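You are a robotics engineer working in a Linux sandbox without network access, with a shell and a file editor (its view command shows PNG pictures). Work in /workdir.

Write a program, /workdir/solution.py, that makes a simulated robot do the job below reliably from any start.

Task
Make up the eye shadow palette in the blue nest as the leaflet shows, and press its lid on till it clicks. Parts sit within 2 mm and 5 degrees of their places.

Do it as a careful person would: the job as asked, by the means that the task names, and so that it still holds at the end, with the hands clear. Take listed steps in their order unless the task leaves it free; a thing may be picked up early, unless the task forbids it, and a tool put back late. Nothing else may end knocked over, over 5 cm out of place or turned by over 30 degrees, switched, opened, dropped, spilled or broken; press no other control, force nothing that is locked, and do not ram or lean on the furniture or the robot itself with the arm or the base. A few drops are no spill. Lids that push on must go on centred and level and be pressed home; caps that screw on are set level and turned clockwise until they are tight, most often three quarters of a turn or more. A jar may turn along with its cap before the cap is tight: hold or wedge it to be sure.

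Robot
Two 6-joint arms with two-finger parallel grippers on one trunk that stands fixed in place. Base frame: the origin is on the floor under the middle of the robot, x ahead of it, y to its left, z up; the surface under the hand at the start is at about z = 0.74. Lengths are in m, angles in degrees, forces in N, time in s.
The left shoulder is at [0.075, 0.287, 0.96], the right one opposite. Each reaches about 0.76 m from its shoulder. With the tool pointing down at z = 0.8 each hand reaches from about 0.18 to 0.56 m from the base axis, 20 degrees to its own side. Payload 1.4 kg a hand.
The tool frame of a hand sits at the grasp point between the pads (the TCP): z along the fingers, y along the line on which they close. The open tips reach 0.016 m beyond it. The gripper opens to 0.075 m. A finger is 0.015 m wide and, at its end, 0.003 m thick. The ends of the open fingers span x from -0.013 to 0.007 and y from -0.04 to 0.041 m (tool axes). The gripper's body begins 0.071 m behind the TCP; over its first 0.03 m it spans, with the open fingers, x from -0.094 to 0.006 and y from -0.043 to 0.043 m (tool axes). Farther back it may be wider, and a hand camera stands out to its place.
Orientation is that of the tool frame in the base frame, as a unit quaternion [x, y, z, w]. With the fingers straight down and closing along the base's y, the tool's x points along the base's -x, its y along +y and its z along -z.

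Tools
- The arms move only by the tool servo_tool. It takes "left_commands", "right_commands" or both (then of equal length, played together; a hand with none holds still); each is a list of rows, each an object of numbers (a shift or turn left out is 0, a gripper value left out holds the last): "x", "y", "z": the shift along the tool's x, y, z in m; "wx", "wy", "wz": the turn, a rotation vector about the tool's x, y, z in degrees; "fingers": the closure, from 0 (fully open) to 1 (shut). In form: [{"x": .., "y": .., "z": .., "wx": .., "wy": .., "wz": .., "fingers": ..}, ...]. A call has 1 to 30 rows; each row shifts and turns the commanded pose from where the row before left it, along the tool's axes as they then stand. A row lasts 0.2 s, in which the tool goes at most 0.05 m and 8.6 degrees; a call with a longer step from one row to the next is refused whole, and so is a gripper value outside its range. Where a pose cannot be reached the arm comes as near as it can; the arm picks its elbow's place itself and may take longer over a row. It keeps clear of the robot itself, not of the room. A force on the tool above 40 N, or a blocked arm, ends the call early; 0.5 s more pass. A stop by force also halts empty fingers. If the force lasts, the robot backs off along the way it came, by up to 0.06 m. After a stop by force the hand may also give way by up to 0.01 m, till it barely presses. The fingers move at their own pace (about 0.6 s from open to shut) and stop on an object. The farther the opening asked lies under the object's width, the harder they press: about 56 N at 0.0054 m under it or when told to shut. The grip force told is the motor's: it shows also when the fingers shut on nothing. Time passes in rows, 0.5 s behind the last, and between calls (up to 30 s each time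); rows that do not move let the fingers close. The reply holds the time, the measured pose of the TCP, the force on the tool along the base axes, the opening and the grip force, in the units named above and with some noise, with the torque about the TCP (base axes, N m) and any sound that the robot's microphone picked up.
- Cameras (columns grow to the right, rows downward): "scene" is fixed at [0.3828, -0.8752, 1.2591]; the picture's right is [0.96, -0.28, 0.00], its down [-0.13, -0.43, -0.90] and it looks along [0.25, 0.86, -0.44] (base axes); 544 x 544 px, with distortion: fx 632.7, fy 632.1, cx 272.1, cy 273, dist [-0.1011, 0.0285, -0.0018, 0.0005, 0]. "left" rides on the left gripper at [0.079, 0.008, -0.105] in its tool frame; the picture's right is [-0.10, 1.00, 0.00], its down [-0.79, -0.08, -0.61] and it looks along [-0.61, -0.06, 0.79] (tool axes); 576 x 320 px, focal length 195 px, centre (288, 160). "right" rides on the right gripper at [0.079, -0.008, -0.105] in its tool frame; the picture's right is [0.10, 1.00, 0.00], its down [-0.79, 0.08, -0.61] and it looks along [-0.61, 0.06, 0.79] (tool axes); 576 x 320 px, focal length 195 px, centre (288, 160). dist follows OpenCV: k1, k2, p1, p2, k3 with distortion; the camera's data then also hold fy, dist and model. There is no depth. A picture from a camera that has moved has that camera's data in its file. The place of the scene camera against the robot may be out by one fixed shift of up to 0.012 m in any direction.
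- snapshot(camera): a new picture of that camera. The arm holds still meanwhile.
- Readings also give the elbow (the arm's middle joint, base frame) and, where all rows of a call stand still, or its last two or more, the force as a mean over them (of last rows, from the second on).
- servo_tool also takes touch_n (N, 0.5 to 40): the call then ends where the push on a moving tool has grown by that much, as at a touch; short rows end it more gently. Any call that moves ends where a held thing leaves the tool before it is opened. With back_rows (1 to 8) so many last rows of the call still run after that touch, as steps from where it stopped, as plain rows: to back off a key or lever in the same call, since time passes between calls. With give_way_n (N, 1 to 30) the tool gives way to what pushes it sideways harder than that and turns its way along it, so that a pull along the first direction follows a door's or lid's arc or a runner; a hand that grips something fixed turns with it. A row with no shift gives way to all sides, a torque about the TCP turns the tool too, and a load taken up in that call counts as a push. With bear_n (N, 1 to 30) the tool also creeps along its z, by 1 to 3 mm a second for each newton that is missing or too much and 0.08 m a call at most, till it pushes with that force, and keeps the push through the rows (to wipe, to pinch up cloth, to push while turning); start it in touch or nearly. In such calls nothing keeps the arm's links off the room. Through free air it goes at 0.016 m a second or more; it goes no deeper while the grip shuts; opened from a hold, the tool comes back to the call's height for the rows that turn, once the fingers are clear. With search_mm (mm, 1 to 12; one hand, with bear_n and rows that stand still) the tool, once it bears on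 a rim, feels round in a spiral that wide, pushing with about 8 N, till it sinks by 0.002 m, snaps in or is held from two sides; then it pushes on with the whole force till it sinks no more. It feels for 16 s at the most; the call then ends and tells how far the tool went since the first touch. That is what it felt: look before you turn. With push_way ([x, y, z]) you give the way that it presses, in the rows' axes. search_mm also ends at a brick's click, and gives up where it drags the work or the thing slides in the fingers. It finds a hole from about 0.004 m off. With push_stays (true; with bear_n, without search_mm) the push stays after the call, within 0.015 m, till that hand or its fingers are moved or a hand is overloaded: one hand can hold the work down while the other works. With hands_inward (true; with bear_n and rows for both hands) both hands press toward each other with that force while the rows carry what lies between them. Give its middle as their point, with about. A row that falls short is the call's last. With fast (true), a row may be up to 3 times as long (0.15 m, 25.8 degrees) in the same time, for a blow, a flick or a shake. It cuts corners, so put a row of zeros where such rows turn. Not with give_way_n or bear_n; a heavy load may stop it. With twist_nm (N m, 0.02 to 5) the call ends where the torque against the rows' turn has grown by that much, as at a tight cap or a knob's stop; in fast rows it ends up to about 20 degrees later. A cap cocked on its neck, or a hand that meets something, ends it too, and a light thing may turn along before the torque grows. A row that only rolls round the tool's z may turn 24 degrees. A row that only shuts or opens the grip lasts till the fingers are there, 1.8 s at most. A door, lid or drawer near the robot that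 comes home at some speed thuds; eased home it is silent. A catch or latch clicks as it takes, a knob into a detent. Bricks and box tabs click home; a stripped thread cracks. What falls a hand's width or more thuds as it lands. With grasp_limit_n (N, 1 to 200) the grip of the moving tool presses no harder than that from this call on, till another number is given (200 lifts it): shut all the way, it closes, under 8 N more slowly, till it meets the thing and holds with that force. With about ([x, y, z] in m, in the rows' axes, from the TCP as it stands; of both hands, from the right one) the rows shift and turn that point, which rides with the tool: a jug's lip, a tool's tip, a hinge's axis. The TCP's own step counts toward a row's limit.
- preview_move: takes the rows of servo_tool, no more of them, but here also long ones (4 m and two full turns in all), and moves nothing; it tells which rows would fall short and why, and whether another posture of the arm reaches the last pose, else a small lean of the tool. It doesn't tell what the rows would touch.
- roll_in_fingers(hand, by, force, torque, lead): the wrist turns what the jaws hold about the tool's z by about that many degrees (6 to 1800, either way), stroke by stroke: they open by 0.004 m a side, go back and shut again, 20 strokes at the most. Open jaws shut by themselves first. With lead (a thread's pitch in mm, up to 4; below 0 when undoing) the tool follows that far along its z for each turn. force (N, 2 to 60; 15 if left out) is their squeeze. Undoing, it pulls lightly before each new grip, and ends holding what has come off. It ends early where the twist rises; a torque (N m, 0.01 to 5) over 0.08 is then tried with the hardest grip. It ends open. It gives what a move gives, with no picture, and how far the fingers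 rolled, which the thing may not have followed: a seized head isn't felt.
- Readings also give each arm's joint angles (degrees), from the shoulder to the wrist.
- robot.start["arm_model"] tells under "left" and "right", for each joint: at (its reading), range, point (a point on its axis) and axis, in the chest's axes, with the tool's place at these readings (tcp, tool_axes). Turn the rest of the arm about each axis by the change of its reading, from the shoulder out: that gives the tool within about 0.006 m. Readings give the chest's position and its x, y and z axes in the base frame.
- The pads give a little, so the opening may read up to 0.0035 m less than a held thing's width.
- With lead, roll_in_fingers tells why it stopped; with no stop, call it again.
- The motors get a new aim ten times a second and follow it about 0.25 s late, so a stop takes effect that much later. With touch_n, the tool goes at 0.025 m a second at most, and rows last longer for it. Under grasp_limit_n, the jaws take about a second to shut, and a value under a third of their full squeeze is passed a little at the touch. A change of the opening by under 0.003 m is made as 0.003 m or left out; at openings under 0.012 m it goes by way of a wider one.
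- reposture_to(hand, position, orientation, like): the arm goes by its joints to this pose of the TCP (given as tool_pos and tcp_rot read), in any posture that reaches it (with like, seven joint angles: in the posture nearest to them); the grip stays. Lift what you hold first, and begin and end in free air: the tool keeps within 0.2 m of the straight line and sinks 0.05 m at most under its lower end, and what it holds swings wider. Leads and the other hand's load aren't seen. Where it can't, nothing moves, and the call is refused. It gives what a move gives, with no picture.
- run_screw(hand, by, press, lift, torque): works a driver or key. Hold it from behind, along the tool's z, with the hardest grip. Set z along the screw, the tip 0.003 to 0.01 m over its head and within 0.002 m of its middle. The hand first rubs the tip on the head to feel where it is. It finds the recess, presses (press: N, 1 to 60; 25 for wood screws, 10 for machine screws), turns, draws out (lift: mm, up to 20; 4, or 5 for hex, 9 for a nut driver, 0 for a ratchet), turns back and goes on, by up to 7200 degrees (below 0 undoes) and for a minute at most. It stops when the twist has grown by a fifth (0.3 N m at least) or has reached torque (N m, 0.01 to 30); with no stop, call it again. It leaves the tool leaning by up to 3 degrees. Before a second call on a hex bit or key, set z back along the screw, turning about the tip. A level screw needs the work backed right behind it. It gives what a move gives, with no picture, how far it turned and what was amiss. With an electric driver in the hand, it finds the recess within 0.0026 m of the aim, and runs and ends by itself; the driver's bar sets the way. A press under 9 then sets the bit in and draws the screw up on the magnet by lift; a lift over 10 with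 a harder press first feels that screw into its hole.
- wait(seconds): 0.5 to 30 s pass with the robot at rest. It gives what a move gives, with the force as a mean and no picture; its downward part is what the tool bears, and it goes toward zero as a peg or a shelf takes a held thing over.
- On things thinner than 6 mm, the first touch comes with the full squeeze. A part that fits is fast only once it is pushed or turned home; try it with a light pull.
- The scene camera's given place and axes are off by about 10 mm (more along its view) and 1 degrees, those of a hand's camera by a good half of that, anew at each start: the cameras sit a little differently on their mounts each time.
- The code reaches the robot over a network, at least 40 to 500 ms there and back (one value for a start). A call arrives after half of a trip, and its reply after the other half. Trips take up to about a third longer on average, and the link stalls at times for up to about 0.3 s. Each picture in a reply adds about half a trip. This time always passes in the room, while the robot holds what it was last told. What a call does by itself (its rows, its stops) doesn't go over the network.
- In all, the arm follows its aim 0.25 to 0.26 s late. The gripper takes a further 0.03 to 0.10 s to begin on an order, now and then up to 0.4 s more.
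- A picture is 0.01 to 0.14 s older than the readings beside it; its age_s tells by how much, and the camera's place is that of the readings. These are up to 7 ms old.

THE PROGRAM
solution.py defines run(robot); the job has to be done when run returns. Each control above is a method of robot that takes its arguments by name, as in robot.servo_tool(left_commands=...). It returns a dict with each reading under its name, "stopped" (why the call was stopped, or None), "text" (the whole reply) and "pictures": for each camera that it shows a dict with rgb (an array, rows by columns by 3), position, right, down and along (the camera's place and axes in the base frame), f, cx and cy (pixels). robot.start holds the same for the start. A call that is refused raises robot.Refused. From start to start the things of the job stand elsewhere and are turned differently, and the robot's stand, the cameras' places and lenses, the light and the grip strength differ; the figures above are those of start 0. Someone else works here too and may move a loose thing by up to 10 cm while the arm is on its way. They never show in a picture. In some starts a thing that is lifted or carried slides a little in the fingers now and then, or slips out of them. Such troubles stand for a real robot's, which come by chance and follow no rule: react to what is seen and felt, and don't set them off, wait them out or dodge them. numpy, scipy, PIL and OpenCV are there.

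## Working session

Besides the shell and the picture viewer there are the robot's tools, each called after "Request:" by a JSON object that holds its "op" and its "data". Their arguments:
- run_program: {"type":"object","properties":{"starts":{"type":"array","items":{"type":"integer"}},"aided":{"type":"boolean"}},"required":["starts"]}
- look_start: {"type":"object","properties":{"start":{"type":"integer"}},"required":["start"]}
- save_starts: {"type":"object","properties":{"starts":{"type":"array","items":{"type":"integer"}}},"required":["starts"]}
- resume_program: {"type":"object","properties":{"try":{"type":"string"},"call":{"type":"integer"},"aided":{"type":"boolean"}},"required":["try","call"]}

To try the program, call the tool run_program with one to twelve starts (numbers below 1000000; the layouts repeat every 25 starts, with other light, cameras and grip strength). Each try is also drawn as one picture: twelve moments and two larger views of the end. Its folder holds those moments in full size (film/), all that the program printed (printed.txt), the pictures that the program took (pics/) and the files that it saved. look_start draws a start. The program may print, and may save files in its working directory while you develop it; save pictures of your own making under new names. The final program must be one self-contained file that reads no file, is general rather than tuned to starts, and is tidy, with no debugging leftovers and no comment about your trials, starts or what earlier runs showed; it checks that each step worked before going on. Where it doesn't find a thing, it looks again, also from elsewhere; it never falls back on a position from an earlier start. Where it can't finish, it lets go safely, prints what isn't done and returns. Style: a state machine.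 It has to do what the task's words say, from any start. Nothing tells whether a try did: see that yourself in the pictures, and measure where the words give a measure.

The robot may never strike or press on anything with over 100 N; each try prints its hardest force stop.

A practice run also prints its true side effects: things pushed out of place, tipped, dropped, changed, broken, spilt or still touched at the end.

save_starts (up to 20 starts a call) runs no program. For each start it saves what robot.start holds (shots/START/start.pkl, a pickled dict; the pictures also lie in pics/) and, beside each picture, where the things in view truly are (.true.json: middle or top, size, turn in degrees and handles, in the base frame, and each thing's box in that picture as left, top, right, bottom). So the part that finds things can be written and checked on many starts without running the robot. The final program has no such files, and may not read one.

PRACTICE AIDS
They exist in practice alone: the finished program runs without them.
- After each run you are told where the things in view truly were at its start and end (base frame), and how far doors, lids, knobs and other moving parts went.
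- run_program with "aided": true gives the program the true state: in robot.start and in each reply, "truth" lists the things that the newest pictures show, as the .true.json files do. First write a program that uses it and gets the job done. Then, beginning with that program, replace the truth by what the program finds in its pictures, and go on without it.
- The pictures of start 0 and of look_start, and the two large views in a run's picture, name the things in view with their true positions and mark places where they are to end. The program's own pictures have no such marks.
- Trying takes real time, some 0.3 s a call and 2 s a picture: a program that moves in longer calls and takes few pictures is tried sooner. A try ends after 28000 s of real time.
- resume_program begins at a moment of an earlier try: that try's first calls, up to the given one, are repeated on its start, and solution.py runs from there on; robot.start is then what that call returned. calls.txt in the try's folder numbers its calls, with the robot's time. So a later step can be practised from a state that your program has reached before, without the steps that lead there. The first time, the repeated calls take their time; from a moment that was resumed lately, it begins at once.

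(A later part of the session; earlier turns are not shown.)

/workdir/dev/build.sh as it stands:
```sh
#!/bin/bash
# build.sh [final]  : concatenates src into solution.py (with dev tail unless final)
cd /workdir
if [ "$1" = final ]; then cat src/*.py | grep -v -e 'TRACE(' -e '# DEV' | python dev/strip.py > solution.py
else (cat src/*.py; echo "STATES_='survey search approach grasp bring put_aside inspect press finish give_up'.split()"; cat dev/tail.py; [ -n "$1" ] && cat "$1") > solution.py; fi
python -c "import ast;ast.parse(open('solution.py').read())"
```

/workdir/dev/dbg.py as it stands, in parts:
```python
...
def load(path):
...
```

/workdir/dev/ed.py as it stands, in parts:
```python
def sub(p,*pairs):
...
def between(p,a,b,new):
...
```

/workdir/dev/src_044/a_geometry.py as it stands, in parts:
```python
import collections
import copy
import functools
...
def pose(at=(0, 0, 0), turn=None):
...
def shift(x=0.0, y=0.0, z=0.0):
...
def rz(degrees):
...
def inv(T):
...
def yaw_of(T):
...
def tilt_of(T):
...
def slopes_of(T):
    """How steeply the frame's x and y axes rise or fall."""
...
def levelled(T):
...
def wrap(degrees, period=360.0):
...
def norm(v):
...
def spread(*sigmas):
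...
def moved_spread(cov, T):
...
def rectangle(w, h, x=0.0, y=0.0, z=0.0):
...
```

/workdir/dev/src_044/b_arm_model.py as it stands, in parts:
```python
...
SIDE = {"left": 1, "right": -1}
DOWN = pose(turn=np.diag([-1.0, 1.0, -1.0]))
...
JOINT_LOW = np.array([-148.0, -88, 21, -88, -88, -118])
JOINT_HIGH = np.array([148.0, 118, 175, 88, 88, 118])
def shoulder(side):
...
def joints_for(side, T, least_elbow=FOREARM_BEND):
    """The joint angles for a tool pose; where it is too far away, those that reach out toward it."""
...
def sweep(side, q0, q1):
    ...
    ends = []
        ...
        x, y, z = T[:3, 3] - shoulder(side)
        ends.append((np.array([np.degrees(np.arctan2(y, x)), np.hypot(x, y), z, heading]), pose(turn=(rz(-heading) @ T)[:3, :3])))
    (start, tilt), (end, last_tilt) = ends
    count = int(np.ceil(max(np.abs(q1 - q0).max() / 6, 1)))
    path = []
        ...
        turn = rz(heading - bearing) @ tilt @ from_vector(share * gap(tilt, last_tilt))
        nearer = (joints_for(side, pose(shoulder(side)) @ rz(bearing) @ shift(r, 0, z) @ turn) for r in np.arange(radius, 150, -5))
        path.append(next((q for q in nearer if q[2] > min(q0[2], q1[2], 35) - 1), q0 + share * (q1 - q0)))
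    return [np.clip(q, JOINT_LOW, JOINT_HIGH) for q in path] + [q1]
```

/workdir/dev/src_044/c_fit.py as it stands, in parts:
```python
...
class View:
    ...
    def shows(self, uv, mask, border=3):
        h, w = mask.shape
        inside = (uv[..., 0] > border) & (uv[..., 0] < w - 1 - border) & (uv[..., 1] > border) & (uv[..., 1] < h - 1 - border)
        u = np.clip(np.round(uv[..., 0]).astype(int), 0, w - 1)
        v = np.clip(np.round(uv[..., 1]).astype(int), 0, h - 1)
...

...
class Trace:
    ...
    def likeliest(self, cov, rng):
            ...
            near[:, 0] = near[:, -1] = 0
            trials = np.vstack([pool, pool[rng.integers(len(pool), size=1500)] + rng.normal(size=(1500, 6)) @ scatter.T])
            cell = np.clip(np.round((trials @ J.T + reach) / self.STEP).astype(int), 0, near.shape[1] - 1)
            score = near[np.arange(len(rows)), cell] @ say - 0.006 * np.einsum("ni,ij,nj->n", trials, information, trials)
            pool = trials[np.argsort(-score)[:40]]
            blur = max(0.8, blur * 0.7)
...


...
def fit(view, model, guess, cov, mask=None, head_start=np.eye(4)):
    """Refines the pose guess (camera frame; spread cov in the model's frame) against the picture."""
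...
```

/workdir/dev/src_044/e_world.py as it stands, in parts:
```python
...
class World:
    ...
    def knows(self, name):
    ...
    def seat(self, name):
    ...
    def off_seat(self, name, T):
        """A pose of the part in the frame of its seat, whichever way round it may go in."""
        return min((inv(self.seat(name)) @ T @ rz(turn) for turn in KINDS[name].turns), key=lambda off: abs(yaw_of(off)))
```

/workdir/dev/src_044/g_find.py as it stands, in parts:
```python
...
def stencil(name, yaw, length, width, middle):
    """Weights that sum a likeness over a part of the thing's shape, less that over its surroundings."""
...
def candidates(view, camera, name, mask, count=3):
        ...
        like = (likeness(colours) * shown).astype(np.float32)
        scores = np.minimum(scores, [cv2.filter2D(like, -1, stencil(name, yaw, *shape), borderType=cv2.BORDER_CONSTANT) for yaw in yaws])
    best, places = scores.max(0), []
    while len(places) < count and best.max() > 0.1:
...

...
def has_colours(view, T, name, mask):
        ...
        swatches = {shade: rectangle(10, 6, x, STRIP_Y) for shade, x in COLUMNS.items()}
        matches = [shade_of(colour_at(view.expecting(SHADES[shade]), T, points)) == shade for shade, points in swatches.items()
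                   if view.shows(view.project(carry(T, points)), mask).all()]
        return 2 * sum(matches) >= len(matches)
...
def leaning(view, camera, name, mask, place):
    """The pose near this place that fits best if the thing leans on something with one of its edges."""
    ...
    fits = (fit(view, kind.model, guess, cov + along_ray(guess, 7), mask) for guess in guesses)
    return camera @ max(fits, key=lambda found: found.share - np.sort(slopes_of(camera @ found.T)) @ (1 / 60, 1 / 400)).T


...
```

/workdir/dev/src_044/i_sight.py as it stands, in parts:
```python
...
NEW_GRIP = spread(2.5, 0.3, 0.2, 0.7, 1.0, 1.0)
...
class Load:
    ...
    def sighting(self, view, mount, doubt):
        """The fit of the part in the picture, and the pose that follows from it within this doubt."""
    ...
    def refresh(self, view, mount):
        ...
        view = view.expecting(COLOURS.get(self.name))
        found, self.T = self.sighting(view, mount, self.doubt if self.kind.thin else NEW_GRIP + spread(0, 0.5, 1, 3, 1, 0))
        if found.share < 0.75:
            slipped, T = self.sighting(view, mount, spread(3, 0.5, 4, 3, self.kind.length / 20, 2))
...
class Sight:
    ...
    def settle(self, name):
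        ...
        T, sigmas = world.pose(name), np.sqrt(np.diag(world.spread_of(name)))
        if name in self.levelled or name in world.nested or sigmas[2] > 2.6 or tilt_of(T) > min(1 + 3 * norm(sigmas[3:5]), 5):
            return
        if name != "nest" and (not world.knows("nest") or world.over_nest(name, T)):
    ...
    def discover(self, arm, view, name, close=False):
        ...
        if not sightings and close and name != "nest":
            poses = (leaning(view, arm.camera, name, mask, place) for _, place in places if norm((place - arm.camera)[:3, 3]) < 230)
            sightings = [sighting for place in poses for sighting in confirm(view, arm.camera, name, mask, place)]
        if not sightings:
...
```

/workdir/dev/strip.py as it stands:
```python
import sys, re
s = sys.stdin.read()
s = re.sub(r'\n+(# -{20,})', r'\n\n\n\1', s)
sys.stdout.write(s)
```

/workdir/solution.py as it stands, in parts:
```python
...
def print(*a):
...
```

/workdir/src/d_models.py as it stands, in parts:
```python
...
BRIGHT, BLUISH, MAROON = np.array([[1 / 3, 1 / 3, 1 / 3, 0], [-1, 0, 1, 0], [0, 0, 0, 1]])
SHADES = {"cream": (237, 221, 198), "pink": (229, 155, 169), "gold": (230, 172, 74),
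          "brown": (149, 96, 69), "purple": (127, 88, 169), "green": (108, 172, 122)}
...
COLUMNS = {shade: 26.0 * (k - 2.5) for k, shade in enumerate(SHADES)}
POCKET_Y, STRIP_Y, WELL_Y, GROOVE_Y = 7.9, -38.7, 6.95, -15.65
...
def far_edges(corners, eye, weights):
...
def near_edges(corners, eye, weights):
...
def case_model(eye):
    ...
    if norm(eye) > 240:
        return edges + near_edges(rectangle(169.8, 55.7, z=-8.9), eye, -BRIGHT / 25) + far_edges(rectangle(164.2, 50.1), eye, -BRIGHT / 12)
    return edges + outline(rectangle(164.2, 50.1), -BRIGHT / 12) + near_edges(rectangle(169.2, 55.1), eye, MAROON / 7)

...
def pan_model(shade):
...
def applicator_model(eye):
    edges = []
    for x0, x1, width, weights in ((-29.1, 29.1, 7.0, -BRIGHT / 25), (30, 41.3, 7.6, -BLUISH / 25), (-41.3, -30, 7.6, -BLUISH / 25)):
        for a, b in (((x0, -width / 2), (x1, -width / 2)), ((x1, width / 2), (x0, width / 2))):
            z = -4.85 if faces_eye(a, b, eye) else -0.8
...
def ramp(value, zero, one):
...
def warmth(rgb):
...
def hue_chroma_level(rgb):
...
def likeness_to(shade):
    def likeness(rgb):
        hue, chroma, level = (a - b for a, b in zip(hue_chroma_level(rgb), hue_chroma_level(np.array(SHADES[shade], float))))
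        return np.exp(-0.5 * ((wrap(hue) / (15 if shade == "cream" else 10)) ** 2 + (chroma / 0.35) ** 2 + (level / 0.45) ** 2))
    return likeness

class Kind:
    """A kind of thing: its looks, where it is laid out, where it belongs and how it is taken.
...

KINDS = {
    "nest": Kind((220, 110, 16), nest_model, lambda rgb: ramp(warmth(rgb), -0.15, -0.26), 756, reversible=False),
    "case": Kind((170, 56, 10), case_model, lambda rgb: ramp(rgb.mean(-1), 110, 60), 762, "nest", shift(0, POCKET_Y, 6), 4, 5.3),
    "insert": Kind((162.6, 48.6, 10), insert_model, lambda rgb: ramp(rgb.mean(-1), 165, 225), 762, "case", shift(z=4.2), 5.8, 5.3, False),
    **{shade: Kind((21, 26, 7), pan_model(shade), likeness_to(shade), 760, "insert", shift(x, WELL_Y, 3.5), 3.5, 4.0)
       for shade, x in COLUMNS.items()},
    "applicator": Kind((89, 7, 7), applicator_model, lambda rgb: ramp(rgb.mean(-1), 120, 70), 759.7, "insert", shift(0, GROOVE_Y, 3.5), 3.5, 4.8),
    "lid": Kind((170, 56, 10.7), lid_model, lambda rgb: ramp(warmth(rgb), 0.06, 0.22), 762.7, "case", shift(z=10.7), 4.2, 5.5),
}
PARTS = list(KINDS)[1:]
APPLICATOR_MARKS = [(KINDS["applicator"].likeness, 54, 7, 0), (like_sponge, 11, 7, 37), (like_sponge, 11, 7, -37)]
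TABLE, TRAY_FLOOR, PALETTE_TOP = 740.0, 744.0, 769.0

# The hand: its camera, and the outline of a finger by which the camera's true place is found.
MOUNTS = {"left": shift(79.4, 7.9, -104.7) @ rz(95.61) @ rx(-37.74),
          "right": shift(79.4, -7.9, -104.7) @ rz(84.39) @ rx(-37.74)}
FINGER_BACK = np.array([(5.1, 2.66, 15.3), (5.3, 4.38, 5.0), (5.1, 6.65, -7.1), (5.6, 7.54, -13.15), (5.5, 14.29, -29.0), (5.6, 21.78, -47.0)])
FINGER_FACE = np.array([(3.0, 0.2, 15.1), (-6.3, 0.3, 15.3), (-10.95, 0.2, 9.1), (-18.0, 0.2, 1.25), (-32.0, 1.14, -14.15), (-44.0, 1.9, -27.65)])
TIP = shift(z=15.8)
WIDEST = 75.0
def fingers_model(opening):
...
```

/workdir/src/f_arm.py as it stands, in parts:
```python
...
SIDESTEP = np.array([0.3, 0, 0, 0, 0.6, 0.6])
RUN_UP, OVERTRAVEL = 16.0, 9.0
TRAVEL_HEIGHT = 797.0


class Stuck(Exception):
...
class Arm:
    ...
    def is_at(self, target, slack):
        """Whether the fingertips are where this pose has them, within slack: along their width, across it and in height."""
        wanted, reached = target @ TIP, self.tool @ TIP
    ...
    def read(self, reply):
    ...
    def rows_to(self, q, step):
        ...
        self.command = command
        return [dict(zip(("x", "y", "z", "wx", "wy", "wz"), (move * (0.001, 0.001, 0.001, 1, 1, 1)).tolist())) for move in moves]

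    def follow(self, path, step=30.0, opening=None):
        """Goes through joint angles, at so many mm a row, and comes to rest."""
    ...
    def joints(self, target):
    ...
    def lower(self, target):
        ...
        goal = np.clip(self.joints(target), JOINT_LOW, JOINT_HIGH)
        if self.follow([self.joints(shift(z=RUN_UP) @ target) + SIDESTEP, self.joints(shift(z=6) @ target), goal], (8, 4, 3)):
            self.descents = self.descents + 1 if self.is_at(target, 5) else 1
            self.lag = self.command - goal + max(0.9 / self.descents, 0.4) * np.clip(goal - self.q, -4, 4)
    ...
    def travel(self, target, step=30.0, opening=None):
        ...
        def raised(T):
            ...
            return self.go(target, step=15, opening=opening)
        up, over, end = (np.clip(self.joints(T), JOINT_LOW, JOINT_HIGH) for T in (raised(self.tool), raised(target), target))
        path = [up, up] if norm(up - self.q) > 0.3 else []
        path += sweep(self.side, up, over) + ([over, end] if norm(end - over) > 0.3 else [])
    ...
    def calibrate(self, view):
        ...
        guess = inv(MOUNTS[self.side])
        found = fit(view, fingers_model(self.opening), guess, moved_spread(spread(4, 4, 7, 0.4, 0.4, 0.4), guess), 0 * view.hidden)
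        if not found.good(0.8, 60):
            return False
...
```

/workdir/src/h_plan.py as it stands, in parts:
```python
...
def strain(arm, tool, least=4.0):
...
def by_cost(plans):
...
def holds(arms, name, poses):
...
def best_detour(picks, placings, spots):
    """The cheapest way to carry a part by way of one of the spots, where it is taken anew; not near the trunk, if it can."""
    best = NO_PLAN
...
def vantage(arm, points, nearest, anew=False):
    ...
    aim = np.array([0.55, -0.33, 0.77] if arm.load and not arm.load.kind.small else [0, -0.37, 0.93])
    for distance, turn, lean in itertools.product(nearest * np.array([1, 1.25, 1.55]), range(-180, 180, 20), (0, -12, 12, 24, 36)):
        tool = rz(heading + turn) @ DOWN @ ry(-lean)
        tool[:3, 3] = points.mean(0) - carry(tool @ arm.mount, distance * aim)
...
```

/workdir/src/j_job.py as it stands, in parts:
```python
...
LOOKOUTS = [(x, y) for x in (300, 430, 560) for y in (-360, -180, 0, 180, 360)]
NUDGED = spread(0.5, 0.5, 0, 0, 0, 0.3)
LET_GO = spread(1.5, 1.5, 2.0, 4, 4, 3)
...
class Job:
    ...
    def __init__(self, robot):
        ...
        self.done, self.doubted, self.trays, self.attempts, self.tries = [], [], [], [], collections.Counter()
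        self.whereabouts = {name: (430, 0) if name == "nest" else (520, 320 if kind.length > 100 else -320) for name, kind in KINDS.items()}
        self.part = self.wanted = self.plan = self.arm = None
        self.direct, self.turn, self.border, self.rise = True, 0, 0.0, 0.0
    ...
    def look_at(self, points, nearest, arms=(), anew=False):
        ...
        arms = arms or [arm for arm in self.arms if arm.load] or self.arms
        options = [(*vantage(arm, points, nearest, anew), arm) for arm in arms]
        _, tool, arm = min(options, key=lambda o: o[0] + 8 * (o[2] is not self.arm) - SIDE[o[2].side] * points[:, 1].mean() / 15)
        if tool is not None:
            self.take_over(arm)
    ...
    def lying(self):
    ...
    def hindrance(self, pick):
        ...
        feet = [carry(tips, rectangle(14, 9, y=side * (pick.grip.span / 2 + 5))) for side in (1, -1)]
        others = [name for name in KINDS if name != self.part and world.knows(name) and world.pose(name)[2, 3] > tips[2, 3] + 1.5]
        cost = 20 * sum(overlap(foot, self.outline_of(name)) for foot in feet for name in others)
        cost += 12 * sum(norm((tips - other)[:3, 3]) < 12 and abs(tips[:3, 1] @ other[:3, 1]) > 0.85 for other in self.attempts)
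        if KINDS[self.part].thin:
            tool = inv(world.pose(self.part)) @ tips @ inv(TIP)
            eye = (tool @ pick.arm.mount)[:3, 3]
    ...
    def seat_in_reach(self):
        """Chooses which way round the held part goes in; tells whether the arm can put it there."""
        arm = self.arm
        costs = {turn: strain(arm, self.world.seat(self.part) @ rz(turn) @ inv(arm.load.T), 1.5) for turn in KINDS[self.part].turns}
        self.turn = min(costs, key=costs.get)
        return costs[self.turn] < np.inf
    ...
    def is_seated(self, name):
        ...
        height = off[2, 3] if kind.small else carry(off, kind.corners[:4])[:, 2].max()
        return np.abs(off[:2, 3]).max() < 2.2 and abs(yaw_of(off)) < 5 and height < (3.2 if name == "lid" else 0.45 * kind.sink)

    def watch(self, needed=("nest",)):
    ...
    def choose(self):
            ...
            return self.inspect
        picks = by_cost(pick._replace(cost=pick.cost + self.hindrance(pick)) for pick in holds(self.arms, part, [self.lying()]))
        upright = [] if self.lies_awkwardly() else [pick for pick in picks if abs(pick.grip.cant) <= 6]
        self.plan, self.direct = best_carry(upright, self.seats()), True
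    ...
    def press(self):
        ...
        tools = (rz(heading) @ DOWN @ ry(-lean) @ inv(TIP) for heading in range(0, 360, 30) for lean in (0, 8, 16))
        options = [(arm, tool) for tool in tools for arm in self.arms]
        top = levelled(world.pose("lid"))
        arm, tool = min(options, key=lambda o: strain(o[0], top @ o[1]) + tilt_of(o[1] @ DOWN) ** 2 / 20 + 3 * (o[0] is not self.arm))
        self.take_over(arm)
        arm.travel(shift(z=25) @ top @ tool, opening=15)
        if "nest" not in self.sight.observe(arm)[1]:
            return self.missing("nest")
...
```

```bash
cd /workdir && cp -r src dev/src_045 && python - <<'E'
exec(open('/workdir/dev/ed.py').read())
sub('a_geometry.py',
 ("import collections\n", '''"""Makes up the eye shadow palette in the blue nest and presses its lid on.

Everything is found and followed by fitting edge models to the hand cameras' pictures. A Kalman filter keeps the
things' poses together with the errors of the arms' readings. The state machine, Job, then takes the parts in the
leaflet's order (case, insert, the six pans by the nest's colour strip, applicator, lid):

    survey -> choose -> approach -> (feel) -> centre -> grasp -> bring -> (gauge) -> insert -> inspect -> choose ...
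    choose -> press -> finish, once all parts are in

search finds what is lost, put_aside allows a new grip, and give_up ends the job safely.
"""
import collections
'''))
sub('b_arm_model.py',
 ("        ends.append((np.array([np.degrees(np.arctan2(y, x)), np.hypot(x, y), z, heading]), pose(turn=(rz(-heading) @ T)[:3, :3])))\n",
  "        polar = np.array([np.degrees(np.arctan2(y, x)), np.hypot(x, y), z, heading])\n        ends.append((polar, pose(turn=(rz(-heading) @ T)[:3, :3])))\n"),
 ("        nearer = (joints_for(side, pose(shoulder(side)) @ rz(bearing) @ shift(r, 0, z) @ turn) for r in np.arange(radius, 150, -5))\n",
  "        facing = pose(shoulder(side)) @ rz(bearing)\n        nearer = (joints_for(side, facing @ shift(r, 0, z) @ turn) for r in np.arange(radius, 150, -5))\n"))
sub('c_fit.py',
 ("        inside = (uv[..., 0] > border) & (uv[..., 0] < w - 1 - border) & (uv[..., 1] > border) & (uv[..., 1] < h - 1 - border)\n",
  "        inside = ((uv > border) & (uv < (w - 1 - border, h - 1 - border))).all(-1)\n"),
 ("            trials = np.vstack([pool, pool[rng.integers(len(pool), size=1500)] + rng.normal(size=(1500, 6)) @ scatter.T])\n",
  "            parents = pool[rng.integers(len(pool), size=1500)]\n            trials = np.vstack([pool, parents + rng.normal(size=parents.shape) @ scatter.T])\n"),
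 ("            score = near[np.arange(len(rows)), cell] @ say - 0.006 * np.einsum(\"ni,ij,nj->n\", trials, information, trials)\n",
  "            oddness = np.einsum(\"ni,ij,nj->n\", trials, information, trials)\n            score = near[np.arange(len(rows)), cell] @ say - 0.006 * oddness\n"))
sub('d_models.py',
 ("FINGER_BACK = np.array([(5.1, 2.66, 15.3), (5.3, 4.38, 5.0), (5.1, 6.65, -7.1), (5.6,","FINGER_BACK = np.array([(5.1, 2.66, 15.3), (5.3, 4.38, 5.0), (5.1, 6.65, -7.1),\n                        (5.6,"),
 ("(-10.95, 0.2, 9.1), (-18.0,","(-10.95, 0.2, 9.1),\n                        (-18.0,"),
 ("        return edges + near_edges(rectangle(169.8, 55.7, z=-8.9), eye, -BRIGHT / 25) + far_edges(rectangle(164.2, 50.1), eye, -BRIGHT / 12)\n",
  "        edges += near_edges(rectangle(169.8, 55.7, z=-8.9), eye, -BRIGHT / 25)\n        return edges + far_edges(rectangle(164.2, 50.1), eye, -BRIGHT / 12)\n"),
 ("    for x0, x1, width, weights in ((-29.1, 29.1, 7.0, -BRIGHT / 25), (30, 41.3, 7.6, -BLUISH / 25), (-41.3, -30, 7.6, -BLUISH / 25)):\n",
  "    pieces = (-29.1, 29.1, 7.0, -BRIGHT / 25), (30, 41.3, 7.6, -BLUISH / 25), (-41.3, -30, 7.6, -BLUISH / 25)\n    for x0, x1, width, weights in pieces:\n"),
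 ("""    def likeness(rgb):
        hue, chroma, level = (a - b for a, b in zip(hue_chroma_level(rgb), hue_chroma_level(np.array(SHADES[shade], float))))
        return np.exp(-0.5 * ((wrap(hue) / (15 if shade == "cream" else 10)) ** 2 + (chroma / 0.35) ** 2 + (level / 0.45) ** 2))
""","""    ideal, hue_slack = hue_chroma_level(np.array(SHADES[shade], float)), 15 if shade == "cream" else 10

    def likeness(rgb):
        hue, chroma, level = (a - b for a, b in zip(hue_chroma_level(rgb), ideal))
        return np.exp(-0.5 * ((wrap(hue) / hue_slack) ** 2 + (chroma / 0.35) ** 2 + (level / 0.45) ** 2))
"""))
between('d_models.py','KINDS = {\n','PARTS = list','''KINDS = {
    "nest": Kind((220, 110, 16), nest_model, lambda rgb: ramp(warmth(rgb), -0.15, -0.26), stand=756, reversible=False),
    "case": Kind((170, 56, 10), case_model, lambda rgb: ramp(rgb.mean(-1), 110, 60), stand=762,
                 host="nest", seat=shift(0, POCKET_Y, 6), sink=4, bite=5.3),
    "insert": Kind((162.6, 48.6, 10), insert_model, lambda rgb: ramp(rgb.mean(-1), 165, 225), stand=762,
                   host="case", seat=shift(z=4.2), sink=5.8, bite=5.3, reversible=False),
    **{shade: Kind((21, 26, 7), pan_model(shade), likeness_to(shade), stand=760,
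                   host="insert", seat=shift(x, WELL_Y, 3.5), sink=3.5, bite=4.0) for shade, x in COLUMNS.items()},
    "applicator": Kind((89, 7, 7), applicator_model, lambda rgb: ramp(rgb.mean(-1), 120, 70), stand=759.7,
                       host="insert", seat=shift(0, GROOVE_Y, 3.5), sink=3.5, bite=4.8),
    "lid": Kind((170, 56, 10.7), lid_model, lambda rgb: ramp(warmth(rgb), 0.06, 0.22), stand=762.7,
                host="case", seat=shift(z=10.7), sink=4.2, bite=5.5),
}
''')
sub('e_world.py',
 ("        return min((inv(self.seat(name)) @ T @ rz(turn) for turn in KINDS[name].turns), key=lambda off: abs(yaw_of(off)))\n",
  "        ways = (inv(self.seat(name)) @ T @ rz(turn) for turn in KINDS[name].turns)\n        return min(ways, key=lambda off: abs(yaw_of(off)))\n"))
sub('f_arm.py',
 ("Whether the fingertips are where this pose has them, within slack: along their width, across it and in height.",
  "Whether the fingertips are where this pose has them, within slack (along their width, across it, up)."),
 ("""        return [dict(zip(("x", "y", "z", "wx", "wy", "wz"), (move * (0.001, 0.001, 0.001, 1, 1, 1)).tolist())) for move in moves]
""","""        return [{key: float(value * unit) for (key, unit), value in zip(ROW_UNITS.items(), move)} for move in moves]
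"""),
 ("TRAVEL_HEIGHT = 797.0\n","TRAVEL_HEIGHT = 797.0\nROW_UNITS = {\"x\": 0.001, \"y\": 0.001, \"z\": 0.001, \"wx\": 1.0, \"wy\": 1.0, \"wz\": 1.0}\n"),
 ("""        if self.follow([self.joints(shift(z=RUN_UP) @ target) + SIDESTEP, self.joints(shift(z=6) @ target), goal], (8, 4, 3)):
""","""        above, near = (self.joints(shift(z=z) @ target) for z in (RUN_UP, 6))
        if self.follow([above + SIDESTEP, near, goal], (8, 4, 3)):
"""),
 ("""        up, over, end = (np.clip(self.joints(T), JOINT_LOW, JOINT_HIGH) for T in (raised(self.tool), raised(target), target))
""","""        stops = raised(self.tool), raised(target), target
        up, over, end = (np.clip(self.joints(T), JOINT_LOW, JOINT_HIGH) for T in stops)
"""),
 ("""        found = fit(view, fingers_model(self.opening), guess, moved_spread(spread(4, 4, 7, 0.4, 0.4, 0.4), guess), 0 * view.hidden)
""","""        cov = moved_spread(spread(4, 4, 7, 0.4, 0.4, 0.4), guess)
        found = fit(view, fingers_model(self.opening), guess, cov, 0 * view.hidden)
"""))
sub('g_find.py',
 ("""        scores = np.minimum(scores, [cv2.filter2D(like, -1, stencil(name, yaw, *shape), borderType=cv2.BORDER_CONSTANT) for yaw in yaws])
""","""        sums = [cv2.filter2D(like, -1, stencil(name, yaw, *shape), borderType=cv2.BORDER_CONSTANT) for yaw in yaws]
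        scores = np.minimum(scores, sums)
"""),
 ("""== shade for shade, points in swatches.items()
                   if view.shows(""","""== shade
                   for shade, points in swatches.items() if view.shows("""),
 ("""    return camera @ max(fits, key=lambda found: found.share - np.sort(slopes_of(camera @ found.T)) @ (1 / 60, 1 / 400)).T
""","""    best = max(fits, key=lambda found: found.share - np.sort(slopes_of(camera @ found.T)) @ (1 / 60, 1 / 400))
    return camera @ best.T
"""))
sub('h_plan.py',
 ("The cheapest way to carry a part by way of one of the spots, where it is taken anew; not near the trunk, if it can.",
  "The cheapest way to carry a part by way of one of the spots, where it is taken anew; best far from the trunk."),
 ("""    for distance, turn, lean in itertools.product(nearest * np.array([1, 1.25, 1.55]), range(-180, 180, 20), (0, -12, 12, 24, 36)):
""","""    distances = nearest * np.array([1, 1.25, 1.55])
    for distance, turn, lean in itertools.product(distances, range(-180, 180, 20), (0, -12, 12, 24, 36)):
"""))
sub('i_sight.py',
 ("""        found, self.T = self.sighting(view, mount, self.doubt if self.kind.thin else NEW_GRIP + spread(0, 0.5, 1, 3, 1, 0))
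""","""        doubt = self.doubt if self.kind.thin else NEW_GRIP + spread(0, 0.5, 1, 3, 1, 0)
        found, self.T = self.sighting(view, mount, doubt)
"""),
 ("""        if name in self.levelled or name in world.nested or sigmas[2] > 2.6 or tilt_of(T) > min(1 + 3 * norm(sigmas[3:5]), 5):
""","""        unclear = sigmas[2] > 2.6 or tilt_of(T) > min(1 + 3 * norm(sigmas[3:5]), 5)
        if unclear or name in self.levelled or name in world.nested:
"""),
 ("""            poses = (leaning(view, arm.camera, name, mask, place) for _, place in places if norm((place - arm.camera)[:3, 3]) < 230)
""","""            near = [place for _, place in places if norm((place - arm.camera)[:3, 3]) < 230]
            poses = (leaning(view, arm.camera, name, mask, place) for place in near)
"""))
sub('j_job.py',
 ("""        self.whereabouts = {name: (430, 0) if name == "nest" else (520, 320 if kind.length > 100 else -320) for name, kind in KINDS.items()}
""","""        self.whereabouts = {name: AHEAD if name == "nest" else LEFT if kind.length > 100 else RIGHT
                            for name, kind in KINDS.items()}
"""),
 ("NUDGED = ","AHEAD, LEFT, RIGHT = (430, 0), (520, 320), (520, -320)  # where the search for a thing begins\nNUDGED = "),
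 ("""        options = [(*vantage(arm, points, nearest, anew), arm) for arm in arms]
        _, tool, arm = min(options, key=lambda o: o[0] + 8 * (o[2] is not self.arm) - SIDE[o[2].side] * points[:, 1].mean() / 15)
""","""        views = {arm: vantage(arm, points, nearest, anew) for arm in arms}
        leftness = points[:, 1].mean() / 15
        arm = min(views, key=lambda arm: views[arm][0] + 8 * (arm is not self.arm) - SIDE[arm.side] * leftness)
        tool = views[arm][1]
"""),
 ("""        others = [name for name in KINDS if name != self.part and world.knows(name) and world.pose(name)[2, 3] > tips[2, 3] + 1.5]
""","""        others = [name for name in KINDS
                  if name != self.part and world.knows(name) and world.pose(name)[2, 3] > tips[2, 3] + 1.5]
"""),
 ("""        cost += 12 * sum(norm((tips - other)[:3, 3]) < 12 and abs(tips[:3, 1] @ other[:3, 1]) > 0.85 for other in self.attempts)
""","""        cost += 12 * sum(norm((tips - other)[:3, 3]) < 12 and abs(tips[:3, 1] @ other[:3, 1]) > 0.85
                         for other in self.attempts)
"""),
 ("""        arm = self.arm
        costs = {turn: strain(arm, self.world.seat(self.part) @ rz(turn) @ inv(arm.load.T), 1.5) for turn in KINDS[self.part].turns}
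""","""        arm, seat = self.arm, self.world.seat(self.part)
        costs = {turn: strain(arm, seat @ rz(turn) @ inv(arm.load.T), 1.5) for turn in KINDS[self.part].turns}
"""),
 ("""        return np.abs(off[:2, 3]).max() < 2.2 and abs(yaw_of(off)) < 5 and height < (3.2 if name == "lid" else 0.45 * kind.sink)
""","""        highest = 3.2 if name == "lid" else 0.45 * kind.sink
        return np.abs(off[:2, 3]).max() < 2.2 and abs(yaw_of(off)) < 5 and height < highest
"""),
 ("""        picks = by_cost(pick._replace(cost=pick.cost + self.hindrance(pick)) for pick in holds(self.arms, part, [self.lying()]))
""","""        picks = holds(self.arms, part, [self.lying()])
        picks = by_cost(pick._replace(cost=pick.cost + self.hindrance(pick)) for pick in picks)
"""),
 ("""        options = [(arm, tool) for tool in tools for arm in self.arms]
        top = levelled(world.pose("lid"))
        arm, tool = min(options, key=lambda o: strain(o[0], top @ o[1]) + tilt_of(o[1] @ DOWN) ** 2 / 20 + 3 * (o[0] is not self.arm))
""","""        top = levelled(world.pose("lid"))
        ways = [(strain(arm, top @ tool) + tilt_of(tool @ DOWN) ** 2 / 20 + 3 * (arm is not self.arm), arm, tool)
                for tool in tools for arm in self.arms]
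        _, arm, tool = min(ways, key=lambda way: way[0])
"""))
E
dev/build.sh final && awk '{ if (length($0)>120) print NR": "length($0)": "$0 }' solution.py; grep -n -A3 '^KINDS' solution.py | head -5; grep -n 'PARTS = ' solution.py; wc solution.py; cat dev/ed.py; grep -n -e '#' solution.py
```

```text
528:KINDS = {
529-    "nest": Kind((220, 110, 16), nest_model, lambda rgb: ramp(warmth(rgb), -0.15, -0.26), stand=756, reversible=False),
530-    "case": Kind((170, 56, 10), case_model, lambda rgb: ramp(rgb.mean(-1), 110, 60), stand=762,
531-                 host="nest", seat=shift(0, POCKET_Y, 6), sink=4, bite=5.3),
541:PARTS = list(KINDS)[1:]
 1654  9820 77873 solution.py
def sub(p,*pairs):
    p='/workdir/src/'+p;s=open(p).read()
    for a,b in pairs:
        assert s.count(a)==1,(p,s.count(a),a)
        s=s.replace(a,b)
    open(p,'w').write(s)
def between(p,a,b,new):
    p='/workdir/src/'+p;s=open(p).read()
    i=s.index(a);j=s.index(b,i) if b else len(s)
    open(p,'w').write(s[:i]+new+s[j:])
23:# ---------------------------------------------------------------- poses (4 x 4; mm and degrees)
140:# ---------------------------------------------------------------- the arms' kinematics
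214:# ---------------------------------------------------------------- fitting edge models to pictures
402:# ---------------------------------------------------------------- what the things look like
403:# Every thing's frame sits in the middle of its top, with x along its length and z up.
404:# A model gives the edges that show from a place of the eye in that frame.
545:# The hand: its camera, and the outline of a finger by which the camera's true place is found.
573:# ---------------------------------------------------------------- where everything is
697:# ---------------------------------------------------------------- moving an arm
860:# ---------------------------------------------------------------- finding things on the table
968:# ---------------------------------------------------------------- choosing grips and viewpoints
1064:# ---------------------------------------------------------------- keeping track of things by sight
1212:# ---------------------------------------------------------------- the job
1217:AHEAD, LEFT, RIGHT = (430, 0), (520, 320), (520, -320)  # where the search for a thing begins
1384:    # ------------------------------------------------------------ states
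```

```bash
cd /workdir && python - <<'E'
import ast, re, collections
s=open('solution.py').read(); t=ast.parse(s)
loads=collections.Counter(n.id for n in ast.walk(t) if isinstance(n,ast.Name) and isinstance(n.ctx,ast.Load))
attrs=collections.Counter(n.attr for n in ast.walk(t) if isinstance(n,ast.Attribute) and isinstance(n.ctx,ast.Load))
for n in t.body:
    names=[]
    if isinstance(n,(ast.FunctionDef,ast.ClassDef)): names=[n.name]
    if isinstance(n,ast.Assign): names=[x.id for tg in n.targets for x in ast.walk(tg) if isinstance(x,ast.Name)]
    if isinstance(n,(ast.Import,ast.ImportFrom)): names=[(a.asname or a.name) for a in n.names]
    for x in names:
        if not loads[x]: print('unused',x)
    if isinstance(n,ast.ClassDef):
        for m in n.body:
            if isinstance(m,ast.FunctionDef) and not m.name.startswith('__') and not attrs[m.name]: print('unused method',n.name,m.name)
for n in ast.walk(t):
    if isinstance(n,ast.Attribute) and isinstance(n.ctx,ast.Store) and not attrs[n.attr]: print('unused attr',n.attr)
    if isinstance(n,ast.FunctionDef):
        st={x.id for x in ast.walk(n) if isinstance(x,ast.Name) and isinstance(x.ctx,ast.Store)}|{a.arg for a in n.args.args}
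        ld={x.id for x in ast.walk(n) if isinstance(x,ast.Name) and isinstance(x.ctx,ast.Load)}
        if st-ld-{'_','self'}: print('unused local',n.name,st-ld-{'_','self'})
E
dev/build.sh && echo ok
```

```text
unused run
unused local lid_model {'eye'}
ok
```

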